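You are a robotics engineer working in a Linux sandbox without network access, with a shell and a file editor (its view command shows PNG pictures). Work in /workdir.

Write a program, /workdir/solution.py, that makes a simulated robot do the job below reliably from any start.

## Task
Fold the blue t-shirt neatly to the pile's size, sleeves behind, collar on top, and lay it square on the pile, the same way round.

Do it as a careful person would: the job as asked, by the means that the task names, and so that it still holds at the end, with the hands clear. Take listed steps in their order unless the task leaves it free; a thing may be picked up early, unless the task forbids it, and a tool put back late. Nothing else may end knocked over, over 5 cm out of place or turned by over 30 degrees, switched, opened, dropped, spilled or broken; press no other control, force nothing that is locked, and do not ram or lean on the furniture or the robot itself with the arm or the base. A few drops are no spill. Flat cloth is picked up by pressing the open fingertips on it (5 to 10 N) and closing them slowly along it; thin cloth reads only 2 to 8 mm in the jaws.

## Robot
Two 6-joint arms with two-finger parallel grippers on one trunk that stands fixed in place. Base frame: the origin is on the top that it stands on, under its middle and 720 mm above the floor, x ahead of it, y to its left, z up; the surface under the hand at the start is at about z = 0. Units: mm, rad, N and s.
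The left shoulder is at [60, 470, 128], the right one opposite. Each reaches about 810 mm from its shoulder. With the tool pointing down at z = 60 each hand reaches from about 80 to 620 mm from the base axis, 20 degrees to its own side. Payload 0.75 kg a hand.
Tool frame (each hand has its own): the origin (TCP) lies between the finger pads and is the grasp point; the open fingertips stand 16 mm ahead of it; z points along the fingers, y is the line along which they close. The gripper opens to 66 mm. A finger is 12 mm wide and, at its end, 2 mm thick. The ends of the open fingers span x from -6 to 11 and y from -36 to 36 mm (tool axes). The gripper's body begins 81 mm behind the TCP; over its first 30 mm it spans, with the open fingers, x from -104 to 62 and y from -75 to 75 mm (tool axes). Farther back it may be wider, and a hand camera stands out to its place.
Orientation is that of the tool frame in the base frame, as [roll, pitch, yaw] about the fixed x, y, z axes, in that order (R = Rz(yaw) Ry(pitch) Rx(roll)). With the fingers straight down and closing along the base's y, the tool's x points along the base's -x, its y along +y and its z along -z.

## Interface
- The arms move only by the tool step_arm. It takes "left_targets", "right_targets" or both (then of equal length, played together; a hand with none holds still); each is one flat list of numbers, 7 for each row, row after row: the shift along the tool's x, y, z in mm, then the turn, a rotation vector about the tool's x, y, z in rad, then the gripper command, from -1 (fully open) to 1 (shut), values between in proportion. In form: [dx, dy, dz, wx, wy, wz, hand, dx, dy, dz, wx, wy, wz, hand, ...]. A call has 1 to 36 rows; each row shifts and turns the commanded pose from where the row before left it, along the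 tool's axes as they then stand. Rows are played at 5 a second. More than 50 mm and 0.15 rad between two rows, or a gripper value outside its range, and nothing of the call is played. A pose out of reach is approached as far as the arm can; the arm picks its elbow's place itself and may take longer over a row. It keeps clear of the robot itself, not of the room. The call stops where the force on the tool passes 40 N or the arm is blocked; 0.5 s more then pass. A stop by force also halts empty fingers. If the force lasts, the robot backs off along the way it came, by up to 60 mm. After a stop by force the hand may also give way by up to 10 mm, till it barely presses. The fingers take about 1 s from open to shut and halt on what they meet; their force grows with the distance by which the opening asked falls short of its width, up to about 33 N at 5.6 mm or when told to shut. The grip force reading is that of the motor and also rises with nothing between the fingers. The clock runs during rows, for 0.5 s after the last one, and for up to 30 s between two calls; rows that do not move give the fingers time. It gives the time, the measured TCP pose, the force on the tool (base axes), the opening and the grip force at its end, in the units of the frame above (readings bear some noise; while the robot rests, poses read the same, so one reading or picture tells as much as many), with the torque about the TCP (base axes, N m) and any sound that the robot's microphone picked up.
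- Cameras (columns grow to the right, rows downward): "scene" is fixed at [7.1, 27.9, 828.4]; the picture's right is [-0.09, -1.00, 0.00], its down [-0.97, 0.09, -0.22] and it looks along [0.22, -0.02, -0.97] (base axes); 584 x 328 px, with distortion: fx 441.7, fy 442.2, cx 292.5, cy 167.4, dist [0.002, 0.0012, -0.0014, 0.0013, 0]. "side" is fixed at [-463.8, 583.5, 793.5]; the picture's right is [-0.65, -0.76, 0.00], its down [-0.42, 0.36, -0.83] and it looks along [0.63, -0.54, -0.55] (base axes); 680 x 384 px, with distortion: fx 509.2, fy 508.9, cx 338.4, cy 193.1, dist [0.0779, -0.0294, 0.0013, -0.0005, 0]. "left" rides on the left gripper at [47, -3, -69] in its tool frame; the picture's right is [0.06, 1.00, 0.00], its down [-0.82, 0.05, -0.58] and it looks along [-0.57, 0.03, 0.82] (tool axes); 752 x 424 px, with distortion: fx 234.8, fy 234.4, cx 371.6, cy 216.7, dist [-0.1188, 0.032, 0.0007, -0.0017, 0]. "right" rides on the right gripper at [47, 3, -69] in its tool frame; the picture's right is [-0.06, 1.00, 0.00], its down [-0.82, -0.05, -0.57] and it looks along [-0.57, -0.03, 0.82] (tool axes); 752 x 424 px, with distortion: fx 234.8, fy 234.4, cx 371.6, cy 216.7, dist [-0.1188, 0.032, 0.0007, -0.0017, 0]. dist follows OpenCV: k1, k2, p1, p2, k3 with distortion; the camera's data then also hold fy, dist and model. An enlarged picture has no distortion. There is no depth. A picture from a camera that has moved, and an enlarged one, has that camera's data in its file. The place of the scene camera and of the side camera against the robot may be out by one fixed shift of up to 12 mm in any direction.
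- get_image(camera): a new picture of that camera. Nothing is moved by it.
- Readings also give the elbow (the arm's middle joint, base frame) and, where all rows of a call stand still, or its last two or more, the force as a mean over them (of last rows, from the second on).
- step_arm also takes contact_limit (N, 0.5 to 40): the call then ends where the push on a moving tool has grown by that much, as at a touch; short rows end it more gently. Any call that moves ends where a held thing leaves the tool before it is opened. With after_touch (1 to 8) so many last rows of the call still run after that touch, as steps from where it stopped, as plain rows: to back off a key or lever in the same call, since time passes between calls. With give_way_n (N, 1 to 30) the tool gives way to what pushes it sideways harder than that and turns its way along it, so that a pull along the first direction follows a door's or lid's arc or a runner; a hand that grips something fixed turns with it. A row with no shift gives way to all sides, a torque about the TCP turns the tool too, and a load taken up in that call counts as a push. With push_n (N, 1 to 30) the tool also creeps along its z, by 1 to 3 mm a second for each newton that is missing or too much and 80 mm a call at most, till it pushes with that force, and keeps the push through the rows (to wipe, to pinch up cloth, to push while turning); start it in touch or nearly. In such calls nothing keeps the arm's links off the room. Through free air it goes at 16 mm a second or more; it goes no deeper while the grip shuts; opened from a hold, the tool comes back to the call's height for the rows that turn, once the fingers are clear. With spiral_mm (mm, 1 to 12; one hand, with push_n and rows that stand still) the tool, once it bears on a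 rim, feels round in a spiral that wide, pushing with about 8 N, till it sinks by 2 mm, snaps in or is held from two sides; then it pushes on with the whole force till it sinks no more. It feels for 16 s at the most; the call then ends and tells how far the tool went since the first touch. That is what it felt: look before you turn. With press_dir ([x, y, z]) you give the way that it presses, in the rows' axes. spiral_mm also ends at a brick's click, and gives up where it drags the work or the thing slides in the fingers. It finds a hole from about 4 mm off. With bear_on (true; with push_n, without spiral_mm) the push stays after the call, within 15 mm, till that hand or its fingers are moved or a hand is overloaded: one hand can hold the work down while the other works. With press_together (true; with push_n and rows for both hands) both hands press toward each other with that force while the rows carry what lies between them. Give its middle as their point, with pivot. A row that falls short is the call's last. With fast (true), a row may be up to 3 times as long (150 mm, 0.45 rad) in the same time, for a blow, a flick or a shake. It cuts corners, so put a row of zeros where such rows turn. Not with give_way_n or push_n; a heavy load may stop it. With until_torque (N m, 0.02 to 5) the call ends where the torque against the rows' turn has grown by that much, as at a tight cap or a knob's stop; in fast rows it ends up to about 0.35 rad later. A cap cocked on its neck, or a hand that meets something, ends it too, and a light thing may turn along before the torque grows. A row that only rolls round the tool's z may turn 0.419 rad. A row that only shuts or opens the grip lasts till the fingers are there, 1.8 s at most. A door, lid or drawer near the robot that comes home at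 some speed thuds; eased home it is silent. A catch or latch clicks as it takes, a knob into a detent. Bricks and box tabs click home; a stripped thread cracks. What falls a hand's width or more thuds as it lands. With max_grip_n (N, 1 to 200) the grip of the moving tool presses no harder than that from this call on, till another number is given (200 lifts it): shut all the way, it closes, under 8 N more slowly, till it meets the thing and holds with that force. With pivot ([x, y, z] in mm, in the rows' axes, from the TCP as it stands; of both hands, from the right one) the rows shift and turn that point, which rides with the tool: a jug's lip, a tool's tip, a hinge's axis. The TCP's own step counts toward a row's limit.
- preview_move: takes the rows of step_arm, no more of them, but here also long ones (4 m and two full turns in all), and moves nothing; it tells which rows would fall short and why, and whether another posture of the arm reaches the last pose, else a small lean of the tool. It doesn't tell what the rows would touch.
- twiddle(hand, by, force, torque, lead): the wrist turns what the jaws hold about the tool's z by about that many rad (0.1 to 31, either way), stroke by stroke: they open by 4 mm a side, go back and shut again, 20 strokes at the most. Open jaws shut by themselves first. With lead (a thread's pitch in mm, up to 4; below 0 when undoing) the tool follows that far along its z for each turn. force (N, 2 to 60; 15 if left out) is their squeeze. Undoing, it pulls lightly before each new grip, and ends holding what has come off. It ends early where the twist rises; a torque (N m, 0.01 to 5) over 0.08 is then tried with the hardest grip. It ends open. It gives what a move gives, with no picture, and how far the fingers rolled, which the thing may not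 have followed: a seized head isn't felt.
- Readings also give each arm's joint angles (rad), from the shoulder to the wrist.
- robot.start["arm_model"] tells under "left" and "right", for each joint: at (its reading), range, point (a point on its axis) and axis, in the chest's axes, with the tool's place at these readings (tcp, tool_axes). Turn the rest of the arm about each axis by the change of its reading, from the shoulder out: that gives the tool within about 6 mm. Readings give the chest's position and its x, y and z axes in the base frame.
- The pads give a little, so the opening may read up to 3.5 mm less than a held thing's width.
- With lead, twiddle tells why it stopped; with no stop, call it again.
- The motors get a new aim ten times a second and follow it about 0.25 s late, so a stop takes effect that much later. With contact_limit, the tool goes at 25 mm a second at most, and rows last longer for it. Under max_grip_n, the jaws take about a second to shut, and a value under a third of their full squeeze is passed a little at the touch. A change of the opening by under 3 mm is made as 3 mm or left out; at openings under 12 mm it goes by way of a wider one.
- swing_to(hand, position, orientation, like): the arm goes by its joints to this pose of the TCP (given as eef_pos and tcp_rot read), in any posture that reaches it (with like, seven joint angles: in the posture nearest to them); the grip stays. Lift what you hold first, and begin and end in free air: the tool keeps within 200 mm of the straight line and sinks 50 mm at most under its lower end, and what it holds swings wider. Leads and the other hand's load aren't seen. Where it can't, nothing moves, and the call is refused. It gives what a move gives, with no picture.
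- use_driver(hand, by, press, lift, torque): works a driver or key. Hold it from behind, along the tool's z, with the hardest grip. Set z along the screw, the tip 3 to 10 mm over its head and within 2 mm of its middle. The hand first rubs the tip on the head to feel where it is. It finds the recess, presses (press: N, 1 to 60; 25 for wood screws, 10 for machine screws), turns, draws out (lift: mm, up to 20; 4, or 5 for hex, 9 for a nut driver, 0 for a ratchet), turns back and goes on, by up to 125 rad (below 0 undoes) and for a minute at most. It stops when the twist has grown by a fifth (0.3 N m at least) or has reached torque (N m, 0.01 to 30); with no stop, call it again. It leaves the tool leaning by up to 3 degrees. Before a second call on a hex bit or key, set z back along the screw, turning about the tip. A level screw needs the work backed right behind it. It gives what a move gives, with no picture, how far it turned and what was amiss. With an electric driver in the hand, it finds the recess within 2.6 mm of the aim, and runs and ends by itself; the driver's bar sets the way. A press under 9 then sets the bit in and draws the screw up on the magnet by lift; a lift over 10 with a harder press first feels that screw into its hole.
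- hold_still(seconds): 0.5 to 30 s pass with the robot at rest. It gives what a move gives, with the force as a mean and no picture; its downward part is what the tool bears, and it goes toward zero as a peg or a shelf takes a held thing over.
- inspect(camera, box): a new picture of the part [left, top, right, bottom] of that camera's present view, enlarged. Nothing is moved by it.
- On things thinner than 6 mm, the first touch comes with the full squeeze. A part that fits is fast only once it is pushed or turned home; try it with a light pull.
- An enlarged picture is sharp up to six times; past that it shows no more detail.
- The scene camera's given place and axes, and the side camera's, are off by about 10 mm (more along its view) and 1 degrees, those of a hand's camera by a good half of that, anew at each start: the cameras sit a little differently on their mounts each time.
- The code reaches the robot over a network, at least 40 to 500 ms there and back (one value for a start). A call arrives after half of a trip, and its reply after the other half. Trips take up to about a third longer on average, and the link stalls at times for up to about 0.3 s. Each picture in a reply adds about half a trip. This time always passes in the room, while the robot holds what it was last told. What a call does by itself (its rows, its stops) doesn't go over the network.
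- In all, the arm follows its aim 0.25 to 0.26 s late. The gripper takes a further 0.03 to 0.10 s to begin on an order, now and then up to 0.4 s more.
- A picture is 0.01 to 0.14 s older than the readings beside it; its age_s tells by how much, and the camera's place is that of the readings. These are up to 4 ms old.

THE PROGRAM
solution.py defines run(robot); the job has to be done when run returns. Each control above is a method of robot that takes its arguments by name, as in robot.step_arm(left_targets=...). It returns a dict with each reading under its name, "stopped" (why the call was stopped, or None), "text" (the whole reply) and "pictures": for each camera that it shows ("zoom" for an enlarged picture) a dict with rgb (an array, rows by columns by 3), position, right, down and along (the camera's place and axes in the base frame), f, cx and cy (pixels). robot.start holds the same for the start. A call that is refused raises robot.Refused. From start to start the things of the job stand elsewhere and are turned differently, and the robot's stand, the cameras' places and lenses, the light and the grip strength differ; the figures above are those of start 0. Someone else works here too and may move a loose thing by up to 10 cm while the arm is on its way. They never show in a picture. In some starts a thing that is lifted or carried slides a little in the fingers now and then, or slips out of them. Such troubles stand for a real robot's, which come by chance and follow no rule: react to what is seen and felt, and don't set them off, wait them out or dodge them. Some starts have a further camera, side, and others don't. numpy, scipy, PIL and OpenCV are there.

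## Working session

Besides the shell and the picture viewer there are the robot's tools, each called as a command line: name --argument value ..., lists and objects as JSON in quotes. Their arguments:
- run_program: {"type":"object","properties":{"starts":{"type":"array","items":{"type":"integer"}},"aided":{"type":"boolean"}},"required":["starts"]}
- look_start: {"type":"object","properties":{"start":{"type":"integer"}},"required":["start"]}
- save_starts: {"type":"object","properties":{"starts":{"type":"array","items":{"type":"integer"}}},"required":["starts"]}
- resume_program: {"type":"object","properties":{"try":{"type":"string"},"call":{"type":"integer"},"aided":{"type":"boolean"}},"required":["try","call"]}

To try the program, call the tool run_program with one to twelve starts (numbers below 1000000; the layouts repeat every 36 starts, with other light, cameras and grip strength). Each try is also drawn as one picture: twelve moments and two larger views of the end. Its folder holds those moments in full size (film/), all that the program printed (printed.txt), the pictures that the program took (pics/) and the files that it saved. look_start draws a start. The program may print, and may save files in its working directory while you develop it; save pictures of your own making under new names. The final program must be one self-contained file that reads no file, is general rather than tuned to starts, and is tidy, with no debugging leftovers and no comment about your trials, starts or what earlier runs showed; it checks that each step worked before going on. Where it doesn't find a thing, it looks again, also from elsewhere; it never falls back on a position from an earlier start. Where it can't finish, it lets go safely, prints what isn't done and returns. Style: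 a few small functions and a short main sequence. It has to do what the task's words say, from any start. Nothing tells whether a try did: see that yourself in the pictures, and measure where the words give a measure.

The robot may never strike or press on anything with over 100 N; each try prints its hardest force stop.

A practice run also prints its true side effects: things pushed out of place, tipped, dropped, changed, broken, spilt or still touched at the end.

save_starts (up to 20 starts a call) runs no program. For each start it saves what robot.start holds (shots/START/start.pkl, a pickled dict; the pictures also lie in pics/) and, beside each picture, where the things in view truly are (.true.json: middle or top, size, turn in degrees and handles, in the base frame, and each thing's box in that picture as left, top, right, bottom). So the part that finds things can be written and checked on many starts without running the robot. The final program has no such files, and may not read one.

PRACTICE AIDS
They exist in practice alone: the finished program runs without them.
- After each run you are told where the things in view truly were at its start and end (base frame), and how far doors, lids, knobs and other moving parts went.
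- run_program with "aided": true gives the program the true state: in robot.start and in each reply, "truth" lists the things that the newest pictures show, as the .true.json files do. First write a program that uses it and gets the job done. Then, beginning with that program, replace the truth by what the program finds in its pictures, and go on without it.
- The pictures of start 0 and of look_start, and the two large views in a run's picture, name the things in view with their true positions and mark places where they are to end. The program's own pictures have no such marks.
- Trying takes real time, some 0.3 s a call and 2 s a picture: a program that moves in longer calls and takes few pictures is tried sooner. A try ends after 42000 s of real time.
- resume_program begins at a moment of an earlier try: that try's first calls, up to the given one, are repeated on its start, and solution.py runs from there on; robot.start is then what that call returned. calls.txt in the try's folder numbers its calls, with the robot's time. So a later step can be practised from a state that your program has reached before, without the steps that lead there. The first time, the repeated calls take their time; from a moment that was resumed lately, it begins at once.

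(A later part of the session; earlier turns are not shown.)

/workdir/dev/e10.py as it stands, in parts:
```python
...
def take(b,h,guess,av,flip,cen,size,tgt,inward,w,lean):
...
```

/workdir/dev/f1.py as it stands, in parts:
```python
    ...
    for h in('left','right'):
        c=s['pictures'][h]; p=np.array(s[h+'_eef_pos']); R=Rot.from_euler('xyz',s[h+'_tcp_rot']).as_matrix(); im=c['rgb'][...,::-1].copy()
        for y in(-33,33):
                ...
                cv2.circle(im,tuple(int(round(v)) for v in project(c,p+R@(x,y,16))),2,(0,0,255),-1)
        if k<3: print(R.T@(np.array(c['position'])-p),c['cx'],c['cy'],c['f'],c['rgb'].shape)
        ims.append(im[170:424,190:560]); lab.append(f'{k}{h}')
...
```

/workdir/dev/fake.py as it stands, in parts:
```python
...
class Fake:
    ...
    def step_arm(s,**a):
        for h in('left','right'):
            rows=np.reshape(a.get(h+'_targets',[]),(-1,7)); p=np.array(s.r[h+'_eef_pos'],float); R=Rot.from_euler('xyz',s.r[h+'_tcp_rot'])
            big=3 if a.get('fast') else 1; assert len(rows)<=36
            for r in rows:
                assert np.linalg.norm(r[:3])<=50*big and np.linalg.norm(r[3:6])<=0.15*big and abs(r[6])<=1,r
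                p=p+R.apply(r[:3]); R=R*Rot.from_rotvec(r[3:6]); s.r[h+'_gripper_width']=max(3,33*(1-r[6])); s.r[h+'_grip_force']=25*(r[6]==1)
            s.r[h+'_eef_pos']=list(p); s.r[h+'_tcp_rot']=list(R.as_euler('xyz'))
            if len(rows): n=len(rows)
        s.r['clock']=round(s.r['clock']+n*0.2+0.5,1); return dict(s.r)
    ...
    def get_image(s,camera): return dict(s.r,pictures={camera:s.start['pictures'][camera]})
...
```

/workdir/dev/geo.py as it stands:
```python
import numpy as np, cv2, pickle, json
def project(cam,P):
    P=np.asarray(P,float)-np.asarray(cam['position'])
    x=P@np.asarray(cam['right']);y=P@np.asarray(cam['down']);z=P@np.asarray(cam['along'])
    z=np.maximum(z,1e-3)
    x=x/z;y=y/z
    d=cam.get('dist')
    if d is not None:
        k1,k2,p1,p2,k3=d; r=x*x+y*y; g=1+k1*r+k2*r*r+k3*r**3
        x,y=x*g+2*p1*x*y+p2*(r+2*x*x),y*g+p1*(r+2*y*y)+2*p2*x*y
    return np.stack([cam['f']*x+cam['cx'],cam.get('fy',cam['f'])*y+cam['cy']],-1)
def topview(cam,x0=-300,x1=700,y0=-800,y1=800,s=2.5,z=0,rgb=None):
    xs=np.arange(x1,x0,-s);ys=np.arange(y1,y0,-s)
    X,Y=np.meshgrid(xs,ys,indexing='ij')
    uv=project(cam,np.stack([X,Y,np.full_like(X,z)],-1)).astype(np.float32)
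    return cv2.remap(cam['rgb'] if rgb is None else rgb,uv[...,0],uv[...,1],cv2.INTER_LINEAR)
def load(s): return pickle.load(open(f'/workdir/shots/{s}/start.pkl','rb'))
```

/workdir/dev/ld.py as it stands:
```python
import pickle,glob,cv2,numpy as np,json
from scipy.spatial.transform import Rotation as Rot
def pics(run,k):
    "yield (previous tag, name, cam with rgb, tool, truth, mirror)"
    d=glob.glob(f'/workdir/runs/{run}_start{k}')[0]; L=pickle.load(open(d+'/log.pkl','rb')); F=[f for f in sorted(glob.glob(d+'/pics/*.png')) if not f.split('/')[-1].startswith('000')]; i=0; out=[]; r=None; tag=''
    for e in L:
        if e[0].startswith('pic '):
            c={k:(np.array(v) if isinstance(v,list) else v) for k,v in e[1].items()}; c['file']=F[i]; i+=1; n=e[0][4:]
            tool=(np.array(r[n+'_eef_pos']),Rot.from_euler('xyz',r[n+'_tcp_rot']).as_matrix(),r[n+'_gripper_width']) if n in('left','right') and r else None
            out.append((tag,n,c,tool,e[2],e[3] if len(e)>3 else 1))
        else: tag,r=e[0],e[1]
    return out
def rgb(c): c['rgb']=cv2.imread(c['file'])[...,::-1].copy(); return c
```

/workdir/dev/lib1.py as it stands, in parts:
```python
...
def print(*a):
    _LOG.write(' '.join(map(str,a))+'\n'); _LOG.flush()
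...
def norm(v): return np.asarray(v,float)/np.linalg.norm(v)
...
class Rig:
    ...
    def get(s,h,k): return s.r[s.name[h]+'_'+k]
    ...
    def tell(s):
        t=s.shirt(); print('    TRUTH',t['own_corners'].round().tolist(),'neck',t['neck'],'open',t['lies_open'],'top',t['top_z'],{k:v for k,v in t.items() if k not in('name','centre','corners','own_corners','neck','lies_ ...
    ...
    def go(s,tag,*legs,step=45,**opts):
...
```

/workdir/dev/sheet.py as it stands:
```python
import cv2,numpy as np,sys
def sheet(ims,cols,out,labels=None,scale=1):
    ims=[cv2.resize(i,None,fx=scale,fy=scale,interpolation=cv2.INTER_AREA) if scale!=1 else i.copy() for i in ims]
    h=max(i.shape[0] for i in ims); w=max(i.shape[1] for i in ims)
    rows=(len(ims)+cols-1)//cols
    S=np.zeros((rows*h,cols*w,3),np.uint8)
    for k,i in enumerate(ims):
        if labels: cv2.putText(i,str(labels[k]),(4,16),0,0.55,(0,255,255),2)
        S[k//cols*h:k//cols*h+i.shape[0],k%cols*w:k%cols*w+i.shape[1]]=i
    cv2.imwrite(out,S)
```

```bash
cd /workdir/dev; cat > core.py <<'E'
"""Fold the crumpled blue t-shirt and lay it on the pile.

The shirt is lifted by its cuffs and spread, taken again at the hem and at a shoulder, laid down
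to and fro so that both sides and sleeves fold behind, picked up across its middle and laid doubled
on the pile. Lengths are in mm and angles in rad, in the base frame unless a Frame is named.
"""
import cv2
import numpy as np
from scipy.spatial.transform import Rotation

HANDS = ("left", "right")
SIDE = {"left": 1, "right": -1}
SHOULDER = {hand: np.array([60.0, 470 * SIDE[hand], 128]) for hand in HANDS}
OPEN, SHUT, KEEP = 66, 0, np.nan

# The spread shirt: u across from its middle, v from the collar down to the hem.
HALF_SHIRT = [(0, 8), (30, 6), (53, 0), (140, 43), (247, 100), (199, 180), (157, 171), (157, 422)]
SHIRT = HALF_SHIRT + [(-u, v) for u, v in HALF_SHIRT[::-1]]
SHOULDER_GRIP, HEM_GRIP = (96, 37), (97, 406)
FOLDED_LENGTH = 222

# The crumpled shirt from above: u runs from the cuff at one end to the cuff at the other.
HEAP = [(238, 22), (208, 51), (195, 46), (148, 56), (112, 73), (85, 61), (61, 70), (38, 52), (37, 13),
        (25, 5), (5, 4), (-6, -18), (8, -29), (11, -38), (-7, -83), (17, -107), (44, -97), (61, -103),
        (133, -69), (161, -84), (189, -60), (196, -46), (249, -22)]
CUFFS = ((8, -14), (230, -10))

# The pile's top: v from its middle toward the collar.
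PILE = [(-90, -108), (90, -108), (90, 108), (-90, 108)]
PILE_TOP = 42


class Trouble(Exception):
    """A step has not worked and the job cannot go on."""


# ---------------------------------------------------------------- geometry

def unit(angle):
    return np.array([np.cos(angle), np.sin(angle)])


def heading(vector):
    return np.arctan2(vector[1], vector[0])


def left_of(vector):
    return np.array([-vector[1], vector[0]])


def wrap(angle, around=0.0, period=2 * np.pi):
    return around + (angle - around + period / 2) % period - period / 2


class Frame:
    """Axes on the table with v along angle; u lies to its right, or to its left if flip is -1."""

    def __init__(self, origin, angle, flip=1):
        self.origin, self.angle, self.flip = np.array(origin, float), angle, flip
        self.v = unit(angle)
        self.u = -flip * left_of(self.v)

    def at(self, points):
        return self.origin + np.asarray(points, float) @ [self.u, self.v]

    def inside(self, xy):
        return (np.asarray(xy) - self.origin) @ np.transpose([self.u, self.v])

    def pinned(self, point, xy, turn=0.0):
        """This frame turned and shifted so that its own point comes to lie at xy."""
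        angle = self.angle + turn
        return Frame(xy - Frame((0, 0), angle, self.flip).at(point), angle, self.flip)


# ---------------------------------------------------------------- arms

def aim(xy=(KEEP, KEEP), z=KEEP, yaw=KEEP, lean=(KEEP, KEEP), jaws=KEEP):
    """A goal for one hand. It faces along yaw, closes across that, and its fingers tilt toward lean."""
    return np.array([*xy, z, yaw, *lean, jaws], float)


def tilt(lean):
    return Rotation.from_rotvec(np.asarray(lean) @ [[0, -1, 0], [1, 0, 0]])


def strain(hand, tcp, leans):
    """How far each lean is from what the arm can do at tcp without meeting its own stand."""
    fingers = tilt(leans).apply([0, 0, -1])
    wrist = tcp - 200 * fingers
    arm, out = wrist - SHOULDER[hand], (tcp - SHOULDER[hand])[:2]
    length, level = np.linalg.norm(arm, axis=1), np.linalg.norm(arm[:, :2], axis=1)
    slope = np.arctan2(level, arm[:, 2]) + np.arccos(np.minimum(length / 606, 1))
    forearm = np.c_[arm[:, :2] * (np.sin(slope) / level)[:, None], np.cos(slope)]
    pole = np.hypot(wrist[:, 0] - np.interp(wrist[:, 2], [100, 420], [0, -100]),
                    np.maximum(wrist[:, 1] * SIDE[hand] - 40, 0))
    most_lean = np.interp(np.linalg.norm(out), [120, 160, 205, 260], [0.05, 0.42, 0.7, 2])
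    excess = [length - 596, 200 * (np.cos(2.08) - (forearm * fingers).sum(1)), 90 - pole,
              200 * (leans @ unit(heading(out)) - most_lean)]
    return np.maximum(excess, 0).sum(0)


def tool_pose(hand, goal):
    """Position and rotation of the tool for a goal, with the nearest lean that the arm can take."""
    lean = goal[4:6]
    if strain(hand, goal[:3], lean[None])[0] > 0:
        for spacing in (0.1, 0.01):
            leans = lean + spacing * np.mgrid[-16:17, -16:17].reshape(2, -1).T
            lean = leans[np.argmin(strain(hand, goal[:3], leans) + np.linalg.norm(leans - goal[4:6], axis=1))]
    return goal[:3], tilt(lean) * Rotation.from_euler("yz", [np.pi, goal[3]])


class Arms:
    """Moves the hands through goals and keeps track of the poses that were commanded."""

    def __init__(self, robot):
        self.robot, self.readings, self.goal, self.sent = robot, robot.start, {}, {}
        for hand in HANDS:
            self.take_measured(hand, self.opening(hand))

    def position(self, hand):
        return np.array(self.readings[hand + "_eef_pos"], float)

    def rotation(self, hand):
        return Rotation.from_euler("xyz", self.readings[hand + "_tcp_rot"])

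    def opening(self, hand):
        return self.readings[hand + "_gripper_width"]

    def holds(self, hand):
        return 1 < self.opening(hand) < 15

    def take_measured(self, hand, jaws):
        self.sent[hand] = position, rotation = self.position(hand), self.rotation(hand)
        fingers = rotation.apply([0, 0, 1])
        lean = unit(heading(fingers)) * np.arccos(np.clip(-fingers[2], -1, 1))
        yaw = heading((tilt(lean).inv() * rotation).apply([-1, 0, 0]))
        self.goal[hand] = aim(position[:2], position[2], wrap(yaw, heading(position - SHOULDER[hand])), lean, jaws)

    def plan(self, leg, hands, step):
        """Rows that lead the hands to the goals of one leg, each with the pose where it ends."""
        start = dict(self.goal)
        for hand in set(hands) & set(leg):
            goal = self.goal[hand] = np.where(np.isnan(leg[hand]), start[hand], leg[hand])
            goal[3] = wrap(goal[3], heading(goal[:3] - SHOULDER[hand]))
        ways = {hand: self.goal[hand] - start[hand] for hand in hands}
        count = max(max(np.linalg.norm(way[:3]) / leg.get("step", step), np.linalg.norm(way[3:6]) / 0.13)
                    for way in ways.values())
        for share in np.linspace(0, 1, max(int(np.ceil(count)), leg.get("rows", 1)) + 1)[1:]:
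            poses = {hand: tool_pose(hand, start[hand] + ways[hand] * share) for hand in hands}
            steps = {hand: (poses[hand][0] - self.sent[hand][0], (self.sent[hand][1].inv() * poses[hand][1]).as_rotvec())
                     for hand in hands}
            parts = 1 + int(max(max(np.linalg.norm(shift) / 49.5, np.linalg.norm(turn) / 0.149)
                                for shift, turn in steps.values()))
            for _ in range(parts):
                row = {}
                for hand, (shift, turn) in steps.items():
                    position, rotation = self.sent[hand]
                    row[hand] = [*rotation.inv().apply(shift / parts), *turn / parts,
                                 np.clip(1 - self.goal[hand][6] / 33, -1, 1)]
                    self.sent[hand] = position + shift / parts, rotation * Rotation.from_rotvec(turn / parts)
                yield row, dict(self.sent)

    def move(self, *legs, step=45, **options):
        """Play legs like {hand: aim(...)}; a leg may also name its "step" in mm or its least number of "rows"."""
        hands = [hand for hand in HANDS if any(hand in leg for leg in legs)]
        rows = [row for leg in legs for row in self.plan(leg, hands, step)]
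        for first in range(0, len(rows), 36):
            batch = rows[first:first + 36]
            targets = {hand + "_targets": [float(x) for row, _ in batch for x in row[hand]] for hand in hands}
            self.readings = self.robot.step_arm(**targets, **options)
            short = max(np.linalg.norm(self.position(hand) - batch[-1][1][hand][0]) for hand in hands) > 40
            if self.readings["stopped"] or short:
                for hand in hands:
                    self.take_measured(hand, self.goal[hand][6])
                raise Trouble(self.readings["stopped"] or "an arm fell short of its goal")

    def trim(self, hands, axes=(1, 1, 1)):
        """Make up for the sag and friction of the joints; gives what was added to each goal."""
        extra = {hand: np.r_[(self.goal[hand][:3] - self.position(hand)) * axes, 0, 0, 0, 0] for hand in hands}
        self.move({hand: self.goal[hand] + extra[hand] for hand in hands})
        return extra

    def rise(self, hands, z):
        low = [hand for hand in hands if self.goal[hand][2] < z]
        if low:
            self.move({hand: aim(z=z) for hand in low})

    def park(self, hands=HANDS):
        self.rise(hands, 170)
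        self.move({hand: aim((260, 400 * SIDE[hand]), 300, -SIDE[hand] * np.pi / 2, (0, -0.2 * SIDE[hand]), OPEN)
                   for hand in hands})

    def let_go(self, hands, away=(0, 0)):
        """Open a little, so that the fingers do not spread the cloth, and draw them out of it."""
        goals = {hand: self.goal[hand] for hand in hands}
        self.move(dict({hand: aim(jaws=30) for hand in hands}, rows=3),
                  dict({hand: aim(goal[:2] + away, goal[2] + 45) for hand, goal in goals.items()}, step=25),
                  {hand: aim(z=max(130, goal[2] + 60)) for hand, goal in goals.items()})

    def pinch(self, goals, what):
        """Press the open fingertips on the cloth at the goals and shut them; a miss is tried again harder."""
        for attempt in range(4):
            self.move(dict({hand: goal + np.r_[unit(goal[3]) * 4 * attempt, 0, 0, 0, 0, 0]
                            for hand, goal in goals.items()}, rows=3), step=25)
            self.trim(goals, (1, 1, 0))
            self.move({hand: aim(z=13 - 2.5 * attempt) for hand in goals}, step=10)
            self.move({hand: aim(jaws=SHUT) for hand in goals}, max_grip_n=25)
            weak = [hand for hand in goals if self.holds(hand) and self.readings[hand + "_grip_force"] < 18]
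            if weak:
                self.move({hand: aim(z=28) for hand in weak}, step=8)
                self.move({hand: aim(jaws=SHUT) for hand in weak}, max_grip_n=25)
            goals = {hand: goal for hand, goal in goals.items() if not self.holds(hand)}
            if not goals:
                return
            self.move(dict({hand: aim(z=45, jaws=goal[6]) for hand, goal in goals.items()}, rows=3))
        raise Trouble("the fingers got no hold of " + what)

    def carry(self, *legs, step=45):
        """Move, and check that every hand that held the shirt still does."""
        holding = [hand for hand in HANDS if self.goal[hand][6] == SHUT]
        self.move(*legs, step=step)
        if not all(self.holds(hand) for hand in holding):
            raise Trouble("the shirt slipped out of the fingers")


# ---------------------------------------------------------------- seeing

def project(camera, points):
    rays = np.asarray(points, float) - camera["position"]
    depth = np.maximum(rays @ camera["along"], 1e-3)
    x, y = rays @ camera["right"] / depth, rays @ camera["down"] / depth
    k1, k2, p1, p2 = camera["dist"][:4]
    r2 = np.minimum(x * x + y * y, 9)
    gain = 1 + k1 * r2 + k2 * r2 * r2
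    return np.stack([camera["f"] * (x * gain + 2 * p1 * x * y + p2 * (r2 + 2 * x * x)) + camera["cx"],
                     camera["fy"] * (y * gain + p1 * (r2 + 2 * y * y) + 2 * p2 * x * y) + camera["cy"]], -1)


def tints(rgb):
    """Blue and green against red, with the grey table as zero, and the smoothed picture."""
    smooth = cv2.GaussianBlur(rgb.astype(np.float32), (0, 0), 0.8)
    r, g, b = np.log(smooth + 12).transpose(2, 0, 1)
    b, g = b - r, g - r
    grey = (np.abs(b + 0.05) < 0.22) & (np.abs(g - 0.45 * b) < 0.07) & (smooth.min(2) > 50) & (smooth.max(2) < 240)
    if grey.any():
        b, g = b - np.median(b[grey]), g - np.median(g[grey])
    return b, g, smooth


def blue(rgb):
    b, g, smooth = tints(rgb)
    sure = (b > 0.3) & (g > 0.1) & (b > g)
    pale = (b > np.interp(smooth[..., 2], [215, 252], [0.3, 0.1])) & (b > g - 0.02) & (g > 0.03)
    count, patches = cv2.connectedComponents((sure | pale).astype(np.uint8))
    return (np.bincount(patches[sure], minlength=count) > 40)[patches]


def green(rgb):
    b, g, smooth = tints(rgb)
    return (g - 0.45 * b > 0.04) & (b < 0.2) & (smooth[..., 1] > 60) | (smooth[..., 1] > 245) & (b < 0.2)


def fingertips(arms, hand):
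    return arms.position(hand) + arms.rotation(hand).apply([(0, side * arms.opening(hand) / 2, 16) for side in (-1, 1)])


class View:
    """A new picture, read on a level plane: +1 on the colour sought, -1 off it, 0 where it does not tell."""

    def __init__(self, arms, name, colour, z):
        self.camera, self.z = dict(arms.robot.get_image(camera=name)["pictures"][name]), z
        self.evidence = colour(self.camera["rgb"]).astype(np.float32) * 2 - 1
        if name in HANDS:
            for side, tip in zip((-1, 1), project(self.camera, fingertips(arms, name))):
                finger = np.array([(-22, -42), (40, -30), (330, 15), (450, 15), (450, 330), (0, 330)]) * (side, 1)
                cv2.fillPoly(self.evidence, [np.int32(tip + finger)], 0)

    def __call__(self, xy):
        pixels = project(self.camera, np.concatenate([xy, np.full_like(xy[..., :1], self.z)], -1))
        return cv2.remap(self.evidence, pixels.astype(np.float32), None, cv2.INTER_LINEAR)


def square(half, cell):
    line = np.arange(-int(half / cell), int(half / cell) + 1) * float(cell)
    return np.stack(np.meshgrid(line, line), -1)


def fit(view, outline, frame, spot, size, reach, span, cell=2):
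    """Shift frame by up to reach and turn it by up to span till the outline, within size of its
    point spot, suits the view best. Gives that frame and the share of the outline that agrees."""
    grid = square(max(size), cell)
    inside = np.zeros(grid.shape[:2], np.uint8)
    cv2.fillPoly(inside, [np.int32(((np.array(outline) - spot) / cell + len(grid) // 2) * 16)], 1, shift=4)
    depth = cell * (cv2.distanceTransform(inside, cv2.DIST_L2, 5) - cv2.distanceTransform(1 - inside, cv2.DIST_L2, 5))
    window = np.clip(3 - 3 * np.linalg.norm(grid / size, axis=2), 0, 1)
    weights = np.float32(np.sign(depth) * np.exp(-(np.clip(depth, -99, 99) / 22) ** 2) * window)
    best, search = (frame, -1), square(max(size) + reach, cell) + spot
    for turn in np.linspace(-span, span, 2 * int(span / 0.045) + 1):
        tried = frame.pinned(spot, frame.at(spot), turn)
        scores = cv2.matchTemplate(view(tried.at(search)), weights, cv2.TM_CCORR) / np.abs(weights).sum()
        _, score, _, at = cv2.minMaxLoc(scores)
        if score > best[1]:
            best = tried.pinned(spot, tried.at(spot + (np.array(at) - len(scores) // 2) * cell)), score
    return best


def edge(view, start, way, reach=150):
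    """The distance from start along way at which the colour ends."""
    distances = np.arange(0.0, reach)
    band = start + distances[:, None, None] * way + np.arange(-12, 13, 3)[:, None] * left_of(way)
    return distances[np.argmax(np.cumsum(view(band).mean(1)))]


def home_in(arms, hand, outline, frame, grip, facing, spot, size, reach, span, what, lean=0.1):
    """Bring a hand down over the point grip of an outline, fitting the outline anew on the way."""
    arms.rise([hand], 150)
    for z, near in ((150, (reach, span)), (105, (26, 0.15)), (62, (12, 0))):
        way = frame.at(facing) - frame.origin
        arms.move({hand: aim(frame.at(grip), z, heading(way), way * lean, OPEN)})
        frame, score = fit(View(arms, hand, blue, 6), outline, frame, spot, size, *near)
        if score < 0.4:
            raise Trouble(what + " is not where it should be")
    return frame


def middle_across(arms, hand, point, along, colour, z, height=60):
    """Look at a band of colour from close above point; gives its middle there, its width and the view."""
    facing = unit(wrap(heading(along), heading(point - SHOULDER[hand][:2]), np.pi))
    arms.rise([hand], z + 60)
    arms.move({hand: aim(point + 20 * facing, max(z + height, arms.goal[hand][2]), heading(facing), (0, 0), OPEN)},
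              {hand: aim(z=z + height)})
    view = View(arms, hand, colour, z)
    left, right = (edge(view, point, side * left_of(along)) for side in (1, -1))
    return point + left_of(along) * (left - right) / 2, left + right, view


def find_end(arms, hand, tip, out, colour, z):
    """The middle of the end of a folded garment that points along out, and its width there."""
    for height in (140, 75):
        middle, width, view = middle_across(arms, hand, tip - 40 * out, out, colour, z, height)
        tip = middle + out * edge(view, middle - 30 * out, out) - 30 * out
    return tip, width


def find_heap(arms):
    heap, score = fit(View(arms, "scene", blue, 12), HEAP, Frame((100, 0), np.pi / 2), (120, -15), (190, 150), 300, np.pi, 4)
    if score < 0.5:
        raise Trouble("the crumpled shirt was not found")
    return heap


def find_pile(arms):
    """The pile's frame, from the parked hands, and the hand on its side."""
    fits = {hand: fit(View(arms, hand, green, PILE_TOP), PILE, Frame((200, 230 * SIDE[hand]), 0), (0, 0), (170, 190), 190,
                      np.pi / 2, 4) for hand in HANDS}
    hand = max(HANDS, key=lambda name: fits[name][1])
    return fits[hand][0], hand


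def measure_pile(arms, hand, pile):
    ends = [find_end(arms, hand, pile.at((0, 108 * side)), pile.v * side, green, PILE_TOP - 4)[0] for side in (1, -1)]
    arms.park([hand])
    return Frame((ends[0] + ends[1]) / 2, heading(ends[0] - ends[1]))


# ---------------------------------------------------------------- folding

def take_cuffs(arms, heap):
    goals = {}
    for cuff, inward in zip(CUFFS, (1, -1)):
        hand = "right" if heap.u[1] * inward > 0 else "left"
        frame = home_in(arms, hand, HEAP, heap, cuff, (inward, 0), cuff, (110, 120), 110, 0.15, "a cuff", lean=0.3)
        goals[hand] = aim(frame.at(cuff), 45, heading(heap.u * inward), heap.u * inward * 0.3, 47)
    arms.pinch(goals, "the cuffs")


def spread(arms, way):
    """Let the shirt hang by its cuffs and lay it face up with the hem toward x * way; the left hand lets go."""
    x, y = (315, 65) if way > 0 else (160, 130)

    def hold(back, half, z, lean, **pace):
        return dict({hand: aim((x - way * back, y + side * half), z, -side * np.pi / 2, (0, -side * lean))
                     for hand, side in SIDE.items()}, **pace)
    arms.carry(dict({hand: aim(z=100) for hand in HANDS}, step=30), hold(way * (x - 270), 160, 280, 0.5),
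               hold(40, 210, 400, 0.6), hold(10, 228, 360, 0.5, step=25), hold(0, 228, 320, 0.4, step=15))
    left_x = max(190, x - 225 * way)
    arms.carry(hold(90, 228, 260, 0.4),
               dict(left=aim((left_x, y + 228), 140, lean=(0, -0.3)), right=aim((max(135, x - 225 * way), y - 228), 140)),
               dict(left=aim((left_x, y + 210), 110 if way > 0 else 70)))
    arms.let_go(["left"])
    arms.move(dict(left=aim((280, y + 170), 300, jaws=OPEN)))
    return Frame((0, 0), np.pi / 2 * (1 - way), way).pinned(HEM_GRIP, (290, -50) if way > 0 else (175, 48))


def take_hem(arms, shirt):
    shirt = home_in(arms, "left", SHIRT, shirt, HEM_GRIP, (0, -1), (130, 415), (85, 60), 75, 0.6, "the hem")
    arms.pinch(dict(left=aim(shirt.at(HEM_GRIP), 45, heading(-shirt.v), -shirt.v * 0.25, 40)), "the hem")


def lay_collar(arms, way):
    """Hang the shirt by cuff and hem and lay its collar part flat; the right hand lets go."""
    y = -200 if way > 0 else 0

    def spot(ahead, left):
        return 282 + way * ahead, y + left
    arms.carry(dict(left=aim(z=100), right=aim(z=200), step=30),
               dict(left=aim((270 + 40 * way, y + 170), 400, -np.pi / 2 * (1 + way / 2), (0, -0.3)),
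                    right=aim((270 - 40 * way, y - 70), 300, np.pi / 2 * (1 + way / 2), (0, 0.2))),
               dict(left=aim(spot(-70, 215), 530, -np.pi / 2, (0, 0)), right=aim(spot(-70, -90), 430, np.pi / 2 * (1 + way), (0, 0))),
               dict(left=aim(spot(-165, 198), 480), right=aim(spot(-160, -120), 405), step=25))
    arms.carry(dict(left=aim(spot(-140, 216), 365), right=aim(spot(-130, -100), 290)),
               dict(left=aim(spot(-20, 360), 150), right=aim(spot(160, 105), 70)), step=35)
    arms.let_go(["right"])
    return Frame((0, 0), np.pi / 2 + 0.3 * way, way).pinned(SHOULDER_GRIP, spot(70, 38))


def take_shoulder(arms, shirt):
    shirt = home_in(arms, "right", SHIRT, shirt, SHOULDER_GRIP, (0, 1), (80, 15), (100, 60), 40, 0.2, "the shoulder")
    arms.pinch(dict(right=aim(shirt.at(SHOULDER_GRIP), 45, shirt.angle, shirt.v * 0.2, 44)), "the shoulder")


def free_place(pile, way):
    """Where the long folded strip can lie clear of the pile, in reach of both hands."""
    strip = Frame((295, -270), np.pi / 2) if way > 0 else Frame((385, -115), np.radians(112), -1)
    rim = pile.at([(u, v) for u in np.linspace(-100, 100, 9) for v in np.linspace(-120, 120, 9)])
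    while (np.abs(strip.inside(rim) - (0, 211)) < (125, 235)).all(1).any():
        strip = strip.pinned((0, 0), strip.at((0, -5 * way)))
    return strip


def fold_sides(arms, strip):
    """Hang the shirt by one side and lay it down to and fro, so that both sides come to lie under it."""
    grips = {"right": np.array(SHOULDER_GRIP) - (0, 3), "left": np.array(HEM_GRIP) + (0, 3)}

    def hold(shift, z, lean=0.0, **pace):
        return dict({hand: aim(strip.at(grip + (shift, 0)), z, heading(-strip.v * SIDE[hand]),
                               -strip.v * SIDE[hand] * 0.15 - strip.u * lean) for hand, grip in grips.items()}, **pace)
    y = arms.goal["left"][1]
    arms.carry(dict(left=aim(z=200), right=aim(z=100), step=30),
               dict(left=aim((280, y - 12), 390, -np.pi / 2, (0, -0.2)), right=aim((280, y - 380), 390, np.pi / 2, (0, 0.2))),
               hold(22, 370), hold(22, 370, rows=3))
    arms.carry(hold(-82, 305), hold(-182, 230), hold(-212, 200), step=30)
    arms.carry(hold(-194, 190), hold(-134, 165, 0.1), hold(-59, 105, 0.3), hold(-19, 50, 0.5), hold(-4, 28, 0.5, step=12), step=25)
    arms.let_go(HANDS, away=strip.u * 20)


def measure_strip(arms, strip):
    """The strip's frame with its origin where it is to be doubled."""
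    collar, collar_width = find_end(arms, "right", strip.at((0, 4)), -strip.v, blue, 8)
    arms.park(["right"])
    hem, hem_width = find_end(arms, "left", strip.at((0, 422)), strip.v, blue, 8)
    along = unit(heading(hem - collar))
    middle, width, _ = middle_across(arms, "left", collar + along * (FOLDED_LENGTH - 6), along, blue, 8)
    arms.park(["left"])
    print("strip", collar, hem, middle, collar_width, width, hem_width)
    return Frame(middle, heading(-along))


def astride(frame, v, z, way, lean, **pace):
    """Goals for both hands, facing each other across the v axis of frame."""
    return dict({hand: aim(frame.at((62 * way * side, v)), z, heading(-frame.u * way * side), -frame.u * way * side * lean)
                 for hand, side in SIDE.items()}, **pace)


def lay_on_pile(arms, fold, pile):
    """Lift the strip across its middle, so that it hangs doubled, and lay it down from the collar on."""
    way = -np.sign(pile.v[0])
    arms.move(astride(fold, 0, 200, way, 0.55), astride(fold, 0, 80, way, 0.55))
    arms.pinch({hand: np.r_[goal[:6], 44] for hand, goal in astride(fold, 0, 45, way, 0.55).items()}, "the strip")
    high, start = PILE_TOP + FOLDED_LENGTH + 25, pile.at((0, 155))
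    lifted = fold.at((0, 110 if way < 0 else 0))
    turn = wrap(pile.angle - fold.angle)
    arms.carry(astride(fold, 10, 90, way, 0.55, step=25),
               *[astride(Frame(lifted + (start - lifted) * share, fold.angle + turn * share), 0, high, way, 0.55 + 0.2 * share)
                 for share in np.linspace(0, 1, 5)],
               astride(pile, 155, high - 35, way, 0.75, rows=4), step=30)
    extra = arms.trim(HANDS)
    arms.carry(*[{hand: goal + extra[hand] * share for hand, goal in astride(pile, v, PILE_TOP + z, way, 0.75).items()}
                 for v, z, share in ((74, 180, 1), (-25, 88, 0.5), (-85, 38, 0))],
               astride(pile, -108, PILE_TOP + 27, way, 0.75, step=12), step=25)
    arms.let_go(HANDS, away=-pile.v * 15)


def run(robot):
    arms = Arms(robot)
    try:
        arms.park()
        heap = find_heap(arms)
        way = -np.sign(heap.u[1])
        pile, hand = find_pile(arms)
        if pile.v[0] * way > 0:
            pile = Frame(pile.origin, pile.angle + np.pi)
        pile = measure_pile(arms, hand, pile)
        take_cuffs(arms, heap)
        take_hem(arms, spread(arms, way))
        take_shoulder(arms, lay_collar(arms, way))
        strip = free_place(pile, way)
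        fold_sides(arms, strip)
        fold = measure_strip(arms, strip)
        pile = measure_pile(arms, hand, pile)
        lay_on_pile(arms, fold, pile)
    except Trouble as trouble:
        print("Not done:", trouble)
        arms.let_go(HANDS)
    arms.park()
E
python3 - <<'E'
import numpy as np
exec(open('/workdir/dev/core.py').read())
print(tool_pose('left',aim((300,200),200,0,(0,0),66))[1].as_matrix().round(2), tool_pose('left',aim((300,200),200,np.pi/2,(0.3,0),66))[1].as_matrix().round(2))
E
```

```text
[[-1.  0.  0.]
 [ 0.  1.  0.]
 [-0.  0. -1.]] [[-0.   -0.96  0.3 ]
 [-1.    0.    0.  ]
 [-0.   -0.3  -0.96]]
```

```bash
cd /workdir/dev; cat > off.py <<'E'
"offline helpers: a stand-in for Arms that serves saved pictures"
import json,pickle,glob,time,sys
exec(open('/workdir/dev/core.py').read())
from ld import pics,rgb
from geo import load
from sheet import sheet
np.set_printoptions(suppress=True,precision=1,linewidth=200)
class Still:
    def __init__(s,name,cam,tool=None): s.cam={k:(np.array(v) if isinstance(v,list) else v) for k,v in cam.items()}; s.tool=tool; s.robot=s; s.name=name; s.mount={h:np.zeros(3) for h in HANDS}
    def get_image(s,camera): return {'pictures':{camera:s.cam}}
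    def position(s,h): return s.tool[0]
    def rotation(s,h): return Rotation.from_matrix(s.tool[1])
    def opening(s,h): return s.tool[2]
def things(k): return json.load(open(f'/workdir/shots/{k}/pics/000_scene.true.json'))['things']
def true_heap(k):
    t=[t for t in things(k) if 'blue' in t['name']][0]; A,B=np.array(t['own_corners'][2:])[:,:2]; return Frame(A,heading(B-A)+np.pi/2)
E
cat > o1.py <<'E'
from off import *
E=[]
for k in range(36):
    t0=time.time(); T=true_heap(k); h,sc=fit(View(Still('scene',load(k)['pictures']['scene']),'scene',blue,12), HEAP, Frame((100, 0), np.pi / 2), (120, -15), (190, 150), 300, np.pi, 4)
    E.append([*T.inside(h.at((120,-15)))-(120,-15),np.degrees(wrap(h.angle-T.angle)),sc*100,time.time()-t0])
E=np.array(E); print('heap mean',E.mean(0),'sd',E.std(0),'min',E.min(0),'max',E.max(0))
R={}
for run in('011','012'):
  for k in [0,2,3,8,7,17,4,9,20,26,10,31]:
    T=true_heap(k)
    for tag,n,c,tool,tr,m in pics(run,k)[:4]:
        if n not in HANDS: continue
        i=int(np.linalg.norm(tool[0][:2]-T.at(CUFFS[1]))<50); v=View(Still(n,rgb(c),tool),n,blue,6)
        f,sc=fit(v,HEAP,T.pinned(CUFFS[i],T.at(CUFFS[i])+(6,-6)),CUFFS[i],(110,120) if tag=='over' else (70,70),40,0.15 if tag=='over' else 0)
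        R.setdefault((tag,i),[]).append([*(T.inside(f.at(CUFFS[i]))-CUFFS[i]),np.degrees(wrap(f.angle-T.angle)),sc*100])
for key,E in R.items(): E=np.array(E); print(key,len(E),'mean',E.mean(0),'sd',E.std(0),'min',E.min(0),'max',E.max(0))
E
python3 o1.py
cat > o2.py <<'E'
from off import *
ims=[];lab=[]
for k in [0,2,3,8,7,17,4,26,10,31]:
    P=pics('012',k); i=[j for j,p in enumerate(P) if p[0]=='aside'][0]; way=1 if k in(4,26,10,31) else -1; y=-200*(way>0)
    f=Frame((0, 0), np.pi / 2 + 0.3 * way, way).pinned(SHOULDER_GRIP, (282+way*70, y+38)); t=[t for t in P[i][4] if 'blue' in t['name']][0]
    tag,n,c,tool,tr,m=P[i+1]; v=View(Still(n,rgb(c),tool),n,blue,6); g,sc=fit(v,SHIRT,f,(80,15),(100,60),40,0.2)
    print(k,'%.2f'%sc,'moved',f.inside(g.at(SHOULDER_GRIP))-SHOULDER_GRIP,'turn %.0f'%np.degrees(g.angle-f.angle),'true neck in fit',g.inside(t['neck'][:2]))
    im=c['rgb'][...,::-1].copy(); Q=np.vstack([np.linspace(a,b,10) for a,b in zip(SHIRT,SHIRT[1:]+SHIRT[:1])]); Q=Q[Q[:,1]<150]
    for q in project(v.camera,np.c_[g.at(Q),np.full(len(Q),6)]): cv2.circle(im,tuple(np.int32(q).tolist()),2,(0,0,255),-1)
    cv2.circle(im,tuple(np.int32(project(v.camera,[*g.at(SHOULDER_GRIP),6])).tolist()),4,(0,255,0),-1); ims.append(im[:300]); lab.append(k)
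sheet(ims,3,'/workdir/view/a.png',lab,0.8)
E
python3 o2.py
```

```text
heap mean [-0.7 -0.3  0.2 84.3  0.5] sd [11.7 14.9  0.9  2.8  0. ] min [-22.6 -28.4  -1.9  78.4   0.5] max [27.6 34.   2.  89.2  0.5]
('over', 0) 24 mean [ 6.3 -1.7 -2.6 72.4] sd [12.5  7.2  4.   5.4] min [-18.2 -10.5  -8.6  61.4] max [29.6 17.9  5.7 82.6]
('over', 1) 24 mean [ 3.1 -2.2 -3.9 82.1] sd [7.5 7.5 2.7 2.3] min [-10.2 -17.5  -5.7  76.5] max [19.9  7.5  2.9 85.5]
('near', 0) 24 mean [ 7.1  1.   0.  67.1] sd [9.5 5.6 0.  7. ] min [-10.9  -4.1   0.   53.2] max [25.6 18.6  0.  79.6]
('near', 1) 24 mean [ 5.2 -0.3  0.  75.9] sd [6.1 4.4 0.  4.5] min [-6.3 -9.8  0.  67.9] max [19.8  7.5  0.  82.8]
0 0.93 moved [ 0.8 -6.8] turn 3 true neck in fit [21.7 16. ]
2 0.93 moved [23.3  2.1] turn 3 true neck in fit [-8.   3.9]
3 0.96 moved [0.5 2.5] turn 6 true neck in fit [14.8  2.9]
8 0.92 moved [ 7.7 13.8] turn 6 true neck in fit [20.8  4.8]
7 0.94 moved [28. 12.] turn 0 true neck in fit [-12.7  -2.4]
17 0.96 moved [23.2  0.1] turn 3 true neck in fit [ 1.  12.8]
4 0.85 moved [-4.5  3.3] turn 6 true neck in fit [-1.3  6.7]
26 0.91 moved [-28.  18.] turn 0 true neck in fit [31.  -7.7]
10 0.88 moved [3.5 2.4] turn 11 true neck in fit [ 0.6 30.7]
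31 0.82 moved [-35.9  21. ] turn -3 true neck in fit [50.  -7.5]
```

View /workdir/view/a.png

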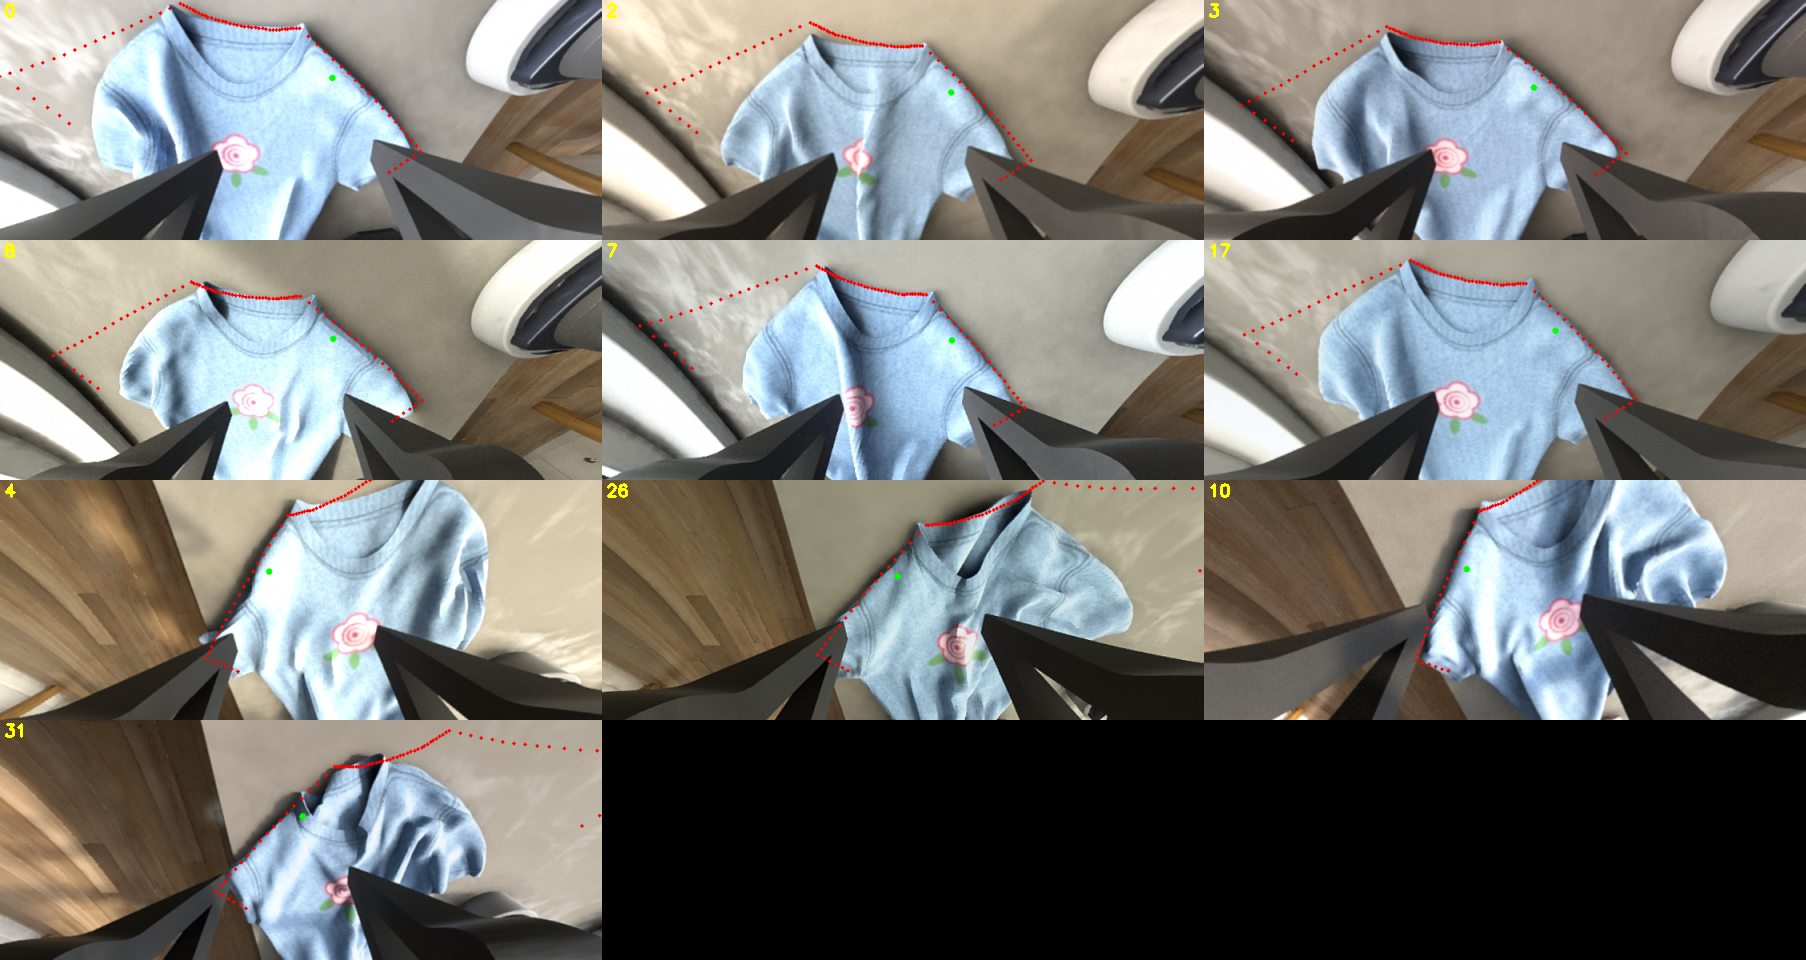

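```bash
cd /workdir/dev; python3 - <<'E'
s=open('core.py').read()
s=s.replace('''def fingertips(arms, hand):
    return arms.position(hand) + arms.rotation(hand).apply([(0, side * arms.opening(hand) / 2, 16) for side in (-1, 1)])

''','''def fingertips(arms, hand):
    return arms.position(hand) + arms.rotation(hand).apply([(6, side * arms.opening(hand) / 2, 16) for side in (-1, 1)])


def picture(arms, name):
    camera = dict(arms.robot.get_image(camera=name)["pictures"][name])
    if name in HANDS:
        camera["position"] = camera["position"] + arms.rotation(name).apply(arms.mount[name])
    return camera


def calibrate(arms, hand):
    """Correct the place of a hand's camera by where it sees its own dark fingertips."""
    camera, tips, offsets = picture(arms, hand), fingertips(arms, hand), []
    grey, expected = np.log(camera["rgb"].mean(2, dtype=np.float32) + 20), project(camera, tips)
    for side, tip in zip((-1, 1), expected):
        wedge = np.ones((61, 61), np.float32)
        cv2.fillPoly(wedge, [np.array([(0, 0), (60, 30), (60, 70), (18, 70), (-4, 16)]) * (side, 1) + (30, 20)], 0)
        around = cv2.getRectSubPix(grey, (121, 121), (tip[0], tip[1] + 10))
        _, score, _, at = cv2.minMaxLoc(cv2.matchTemplate(around, wedge, cv2.TM_CCOEFF_NORMED))
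        if score < 0.7:
            return
        offsets += [at[0] - 30, at[1] - 30]
    slopes = [(project(camera, tips - axis) - expected).ravel() for axis in arms.rotation(hand).apply(np.eye(3))]
    arms.mount[hand] = arms.mount[hand] + np.linalg.lstsq(np.transpose(slopes), offsets, rcond=None)[0]

''')
s=s.replace('''dict(arms.robot.get_image(camera=name)["pictures"][name]), z
''','''picture(arms, name), z
''')
s=s.replace("[(-22, -42), (40, -30), (330, 15), (450, 15), (450, 330), (0, 330)]","[(-16, -16), (10, -12), (330, 30), (450, 30), (450, 330), (60, 330), (-18, 25)]")
s=s.replace('''robot.start, {}, {}
''','''robot.start, {}, {}
        self.mount = {hand: np.zeros(3) for hand in HANDS}
''')
open('core.py','w').write(s)
E
cat > o3.py <<'E'
from off import *
M={};A=[]
for k in [0,2,3,8,7,17,4,9,20,26,10,31]:
    for h in HANDS:
        E=[];n=0
        for tag,nm,c,tool,tr,m in pics('012',k):
            if nm==h and tool[2]>60:
                s=Still(h,rgb(c),tool); calibrate(s,h); n+=1
                if s.mount[h].any(): E.append(s.mount[h])
        M[k,h]=np.median(E,0); A.append(M[k,h]); print(k,h,len(E),n,M[k,h],np.abs(E-M[k,h]).max(0))
print(np.mean(A,0),np.std(A,0)); pickle.dump(M,open('mounts.pkl','wb'))
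E
python3 o3.py
```

```text
0 left 5 5 [-4.8  0.1 -5.4] [0.7 1.4 1.6]
0 right 4 5 [-7.7  0.7 15.3] [13.8  9.1 21. ]
2 left 5 5 [-5.8  1.8 -2.8] [2.  1.2 3. ]
2 right 4 5 [ 1.  -0.5  2. ] [1.6 0.7 1.7]
3 left 5 5 [-8.6  2.3  9.8] [2.  1.3 6.1]
3 right 3 5 [-0.1  2.3  0.8] [1.  0.3 2. ]
8 left 5 5 [-1.2  3.3 -0.7] [1.8 0.8 2.4]
8 right 4 5 [ 9.9  6.3 -6.5] [0.7 0.7 1.5]
7 left 5 5 [-4.1  5.4  8.3] [1.  0.6 3.1]
7 right 3 5 [ 3.6 -1.6 -2.1] [0.6 0.5 1.3]
17 left 5 5 [-2.5 -1.3 -3.4] [1.1 0.6 0.7]
17 right 3 5 [-2.3 -3.1  7.4] [0.8 0.9 2. ]
4 left 3 6 [-8.4 -2.2  0.3] [2.7 2.  4. ]
numpy/_core/fromnumeric.py:3860: RuntimeWarning: Mean of empty slice.
  return _methods._mean(a, axis=axis, dtype=dtype,
numpy/_core/_methods.py:144: RuntimeWarning: invalid value encountered in scalar divide
  ret = ret.dtype.type(ret / rcount)
Traceback (most recent call last):
  File "/workdir/dev/o3.py", line 10, in <module>
    M[k,h]=np.median(E,0); A.append(M[k,h]); print(k,h,len(E),n,M[k,h],np.abs(E-M[k,h]).max(0))
                                                                       ~~~~~~~~~~~~~~~~~~~~^^^
ValueError: zero-size array to reduction operation maximum which has no identity
```

```bash
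cd /workdir/dev; sed -i 's/M\[k,h\]=np.median(E,0); A.append(M\[k,h\]); print.*/M[k,h]=np.median(E,0) if E else np.zeros(3); A.append(M[k,h])/' o3.py; python3 o3.py
cat > o1.py <<'E'
from off import *
M=pickle.load(open('mounts.pkl','rb'))
for cal,z,size in((0,6,70),(1,6,70),(1,14,70),(1,14,50),(1,20,50)):
  R={}
  for k in [0,2,3,8,7,17,4,9,20,26,10,31]:
    T=true_heap(k)
    for tag,n,c,tool,tr,m in pics('012',k)[:4]:
        i=int(np.linalg.norm(tool[0][:2]-T.at(CUFFS[1]))<50); s=Still(n,rgb(c),tool); s.mount[n]=M[k,n]*cal; v=View(s,n,blue,z)
        f,sc=fit(v,HEAP,T.pinned(CUFFS[i],T.at(CUFFS[i])+(6,-6)),CUFFS[i],(110,120) if tag=='over' else (size,size),40,0.15 if tag=='over' else 0)
        R.setdefault((tag,i),[]).append([*(T.inside(f.at(CUFFS[i]))-CUFFS[i]),np.degrees(wrap(f.angle-T.angle)),sc*100])
  print(cal,z,size)
  for key,E in R.items(): E=np.array(E); print('  ',key,'mean',E.mean(0),'sd',E.std(0),'min',E.min(0),'max',E.max(0))
E
python3 o1.py
```

```text
[-1.7 -0.4 -0.5] [4.4 3.4 6. ]
0 6 70
   ('over', 0) mean [ 6.1 -1.3 -2.6 74.8] sd [12.5  7.1  4.   5.5] min [-18.2 -10.5  -8.6  62.6] max [29.8 17.9  5.7 84.2]
   ('over', 1) mean [ 2.8 -2.3 -3.8 84.2] sd [7.5 7.4 3.2 2.8] min [-12.2 -17.5  -5.7  77. ] max [17.9  7.5  2.9 86.9]
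   ('near', 0) mean [ 7.7  1.9  0.  72.9] sd [10.   5.5  0.   5.9] min [-10.9  -2.7   0.   61.9] max [25.6 18.6  0.  84.5]
   ('near', 1) mean [ 5.  -0.2  0.  82. ] sd [6.2 4.4 0.  3.9] min [-6.3 -9.8  0.  76.6] max [19.8  7.5  0.  88.9]
1 6 70
   ('over', 0) mean [ 6.6 -1.6 -2.9 75.1] sd [10.1  6.7  4.1  5.5] min [-12.3 -10.3  -8.6  63.5] max [25.6 15.6  5.7 84.2]
   ('over', 1) mean [ 0.2 -0.9 -3.8 83.4] sd [7.2 7.8 2.9 2.6] min [-12.2 -13.4  -8.6  76.5] max [17.8 12.2  2.9 86.4]
   ('near', 0) mean [ 8.   2.8  0.  73.7] sd [7.8 5.9 0.  6.4] min [-4.9 -2.4  0.  63.3] max [23.6 20.6  0.  84.5]
   ('near', 1) mean [ 1.8  0.1  0.  79.1] sd [6.  4.4 0.  2.8] min [-6.3 -5.7  0.  72.8] max [19.8 10.2  0.  84.4]
1 14 70
   ('over', 0) mean [ 3.4 -0.1 -2.1 79.3] sd [9.8 6.9 3.7 5.1] min [-16.3 -10.7  -8.6  67.9] max [21.5 15.8  5.7 86.4]
   ('over', 1) mean [ 2.2 -1.2 -3.3 82.8] sd [6.8 7.6 2.6 2.5] min [ -8.1 -13.6  -5.7  76.6] max [19.4 12.9  2.9 85.7]
   ('near', 0) mean [ 2.3  2.6  0.  73.7] sd [7.4 4.9 0.  6.3] min [-10.9  -1.7   0.   63.2] max [15.6 16.6  0.  84.1]
   ('near', 1) mean [ 5.   1.3  0.  76.7] sd [5.2 4.1 0.  2.8] min [-2.3 -4.4  0.  70.2] max [19.8 10.2  0.  81.1]
1 14 50
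   ('over', 0) mean [ 3.4 -0.1 -2.1 79.3] sd [9.8 6.9 3.7 5.1] min [-16.3 -10.7  -8.6  67.9] max [21.5 15.8  5.7 86.4]
   ('over', 1) mean [ 2.2 -1.2 -3.3 82.8] sd [6.8 7.6 2.6 2.5] min [ -8.1 -13.6  -5.7  76.6] max [19.4 12.9  2.9 85.7]
   ('near', 0) mean [ 3.5  2.6  0.  80.4] sd [7.5 4.6 0.  5. ] min [-8.9 -1.7  0.  72.5] max [17.6 16.6  0.  89.1]
   ('near', 1) mean [ 4.5  0.9  0.  86.6] sd [5.2 4.4 0.  2.2] min [-2.3 -5.7  0.  82.6] max [19.8 10.2  0.  90.1]
1 20 50
   ('over', 0) mean [ 1.3  1.5 -2.1 80.6] sd [9.7 7.  3.7 4.3] min [-18.3 -10.9  -8.6  71.7] max [19.6 15.9  5.7 86.9]
   ('over', 1) mean [ 2.9 -0.9 -2.9 81.5] sd [6.6 7.3 3.3 2.6] min [ -8.1 -13.6  -8.6  76. ] max [19.5 10.9  2.9 84.3]
   ('near', 0) mean [-0.5  1.9  0.  80.3] sd [6.8 4.2 0.  5.4] min [-12.9  -1.7   0.   70.9] max [11.6 14.6  0.  89. ]
   ('near', 1) mean [ 6.7  1.6  0.  85.1] sd [5.1 4.  0.  2.3] min [-0.3 -4.4  0.  80.5] max [21.8 10.2  0.  88.3]
```

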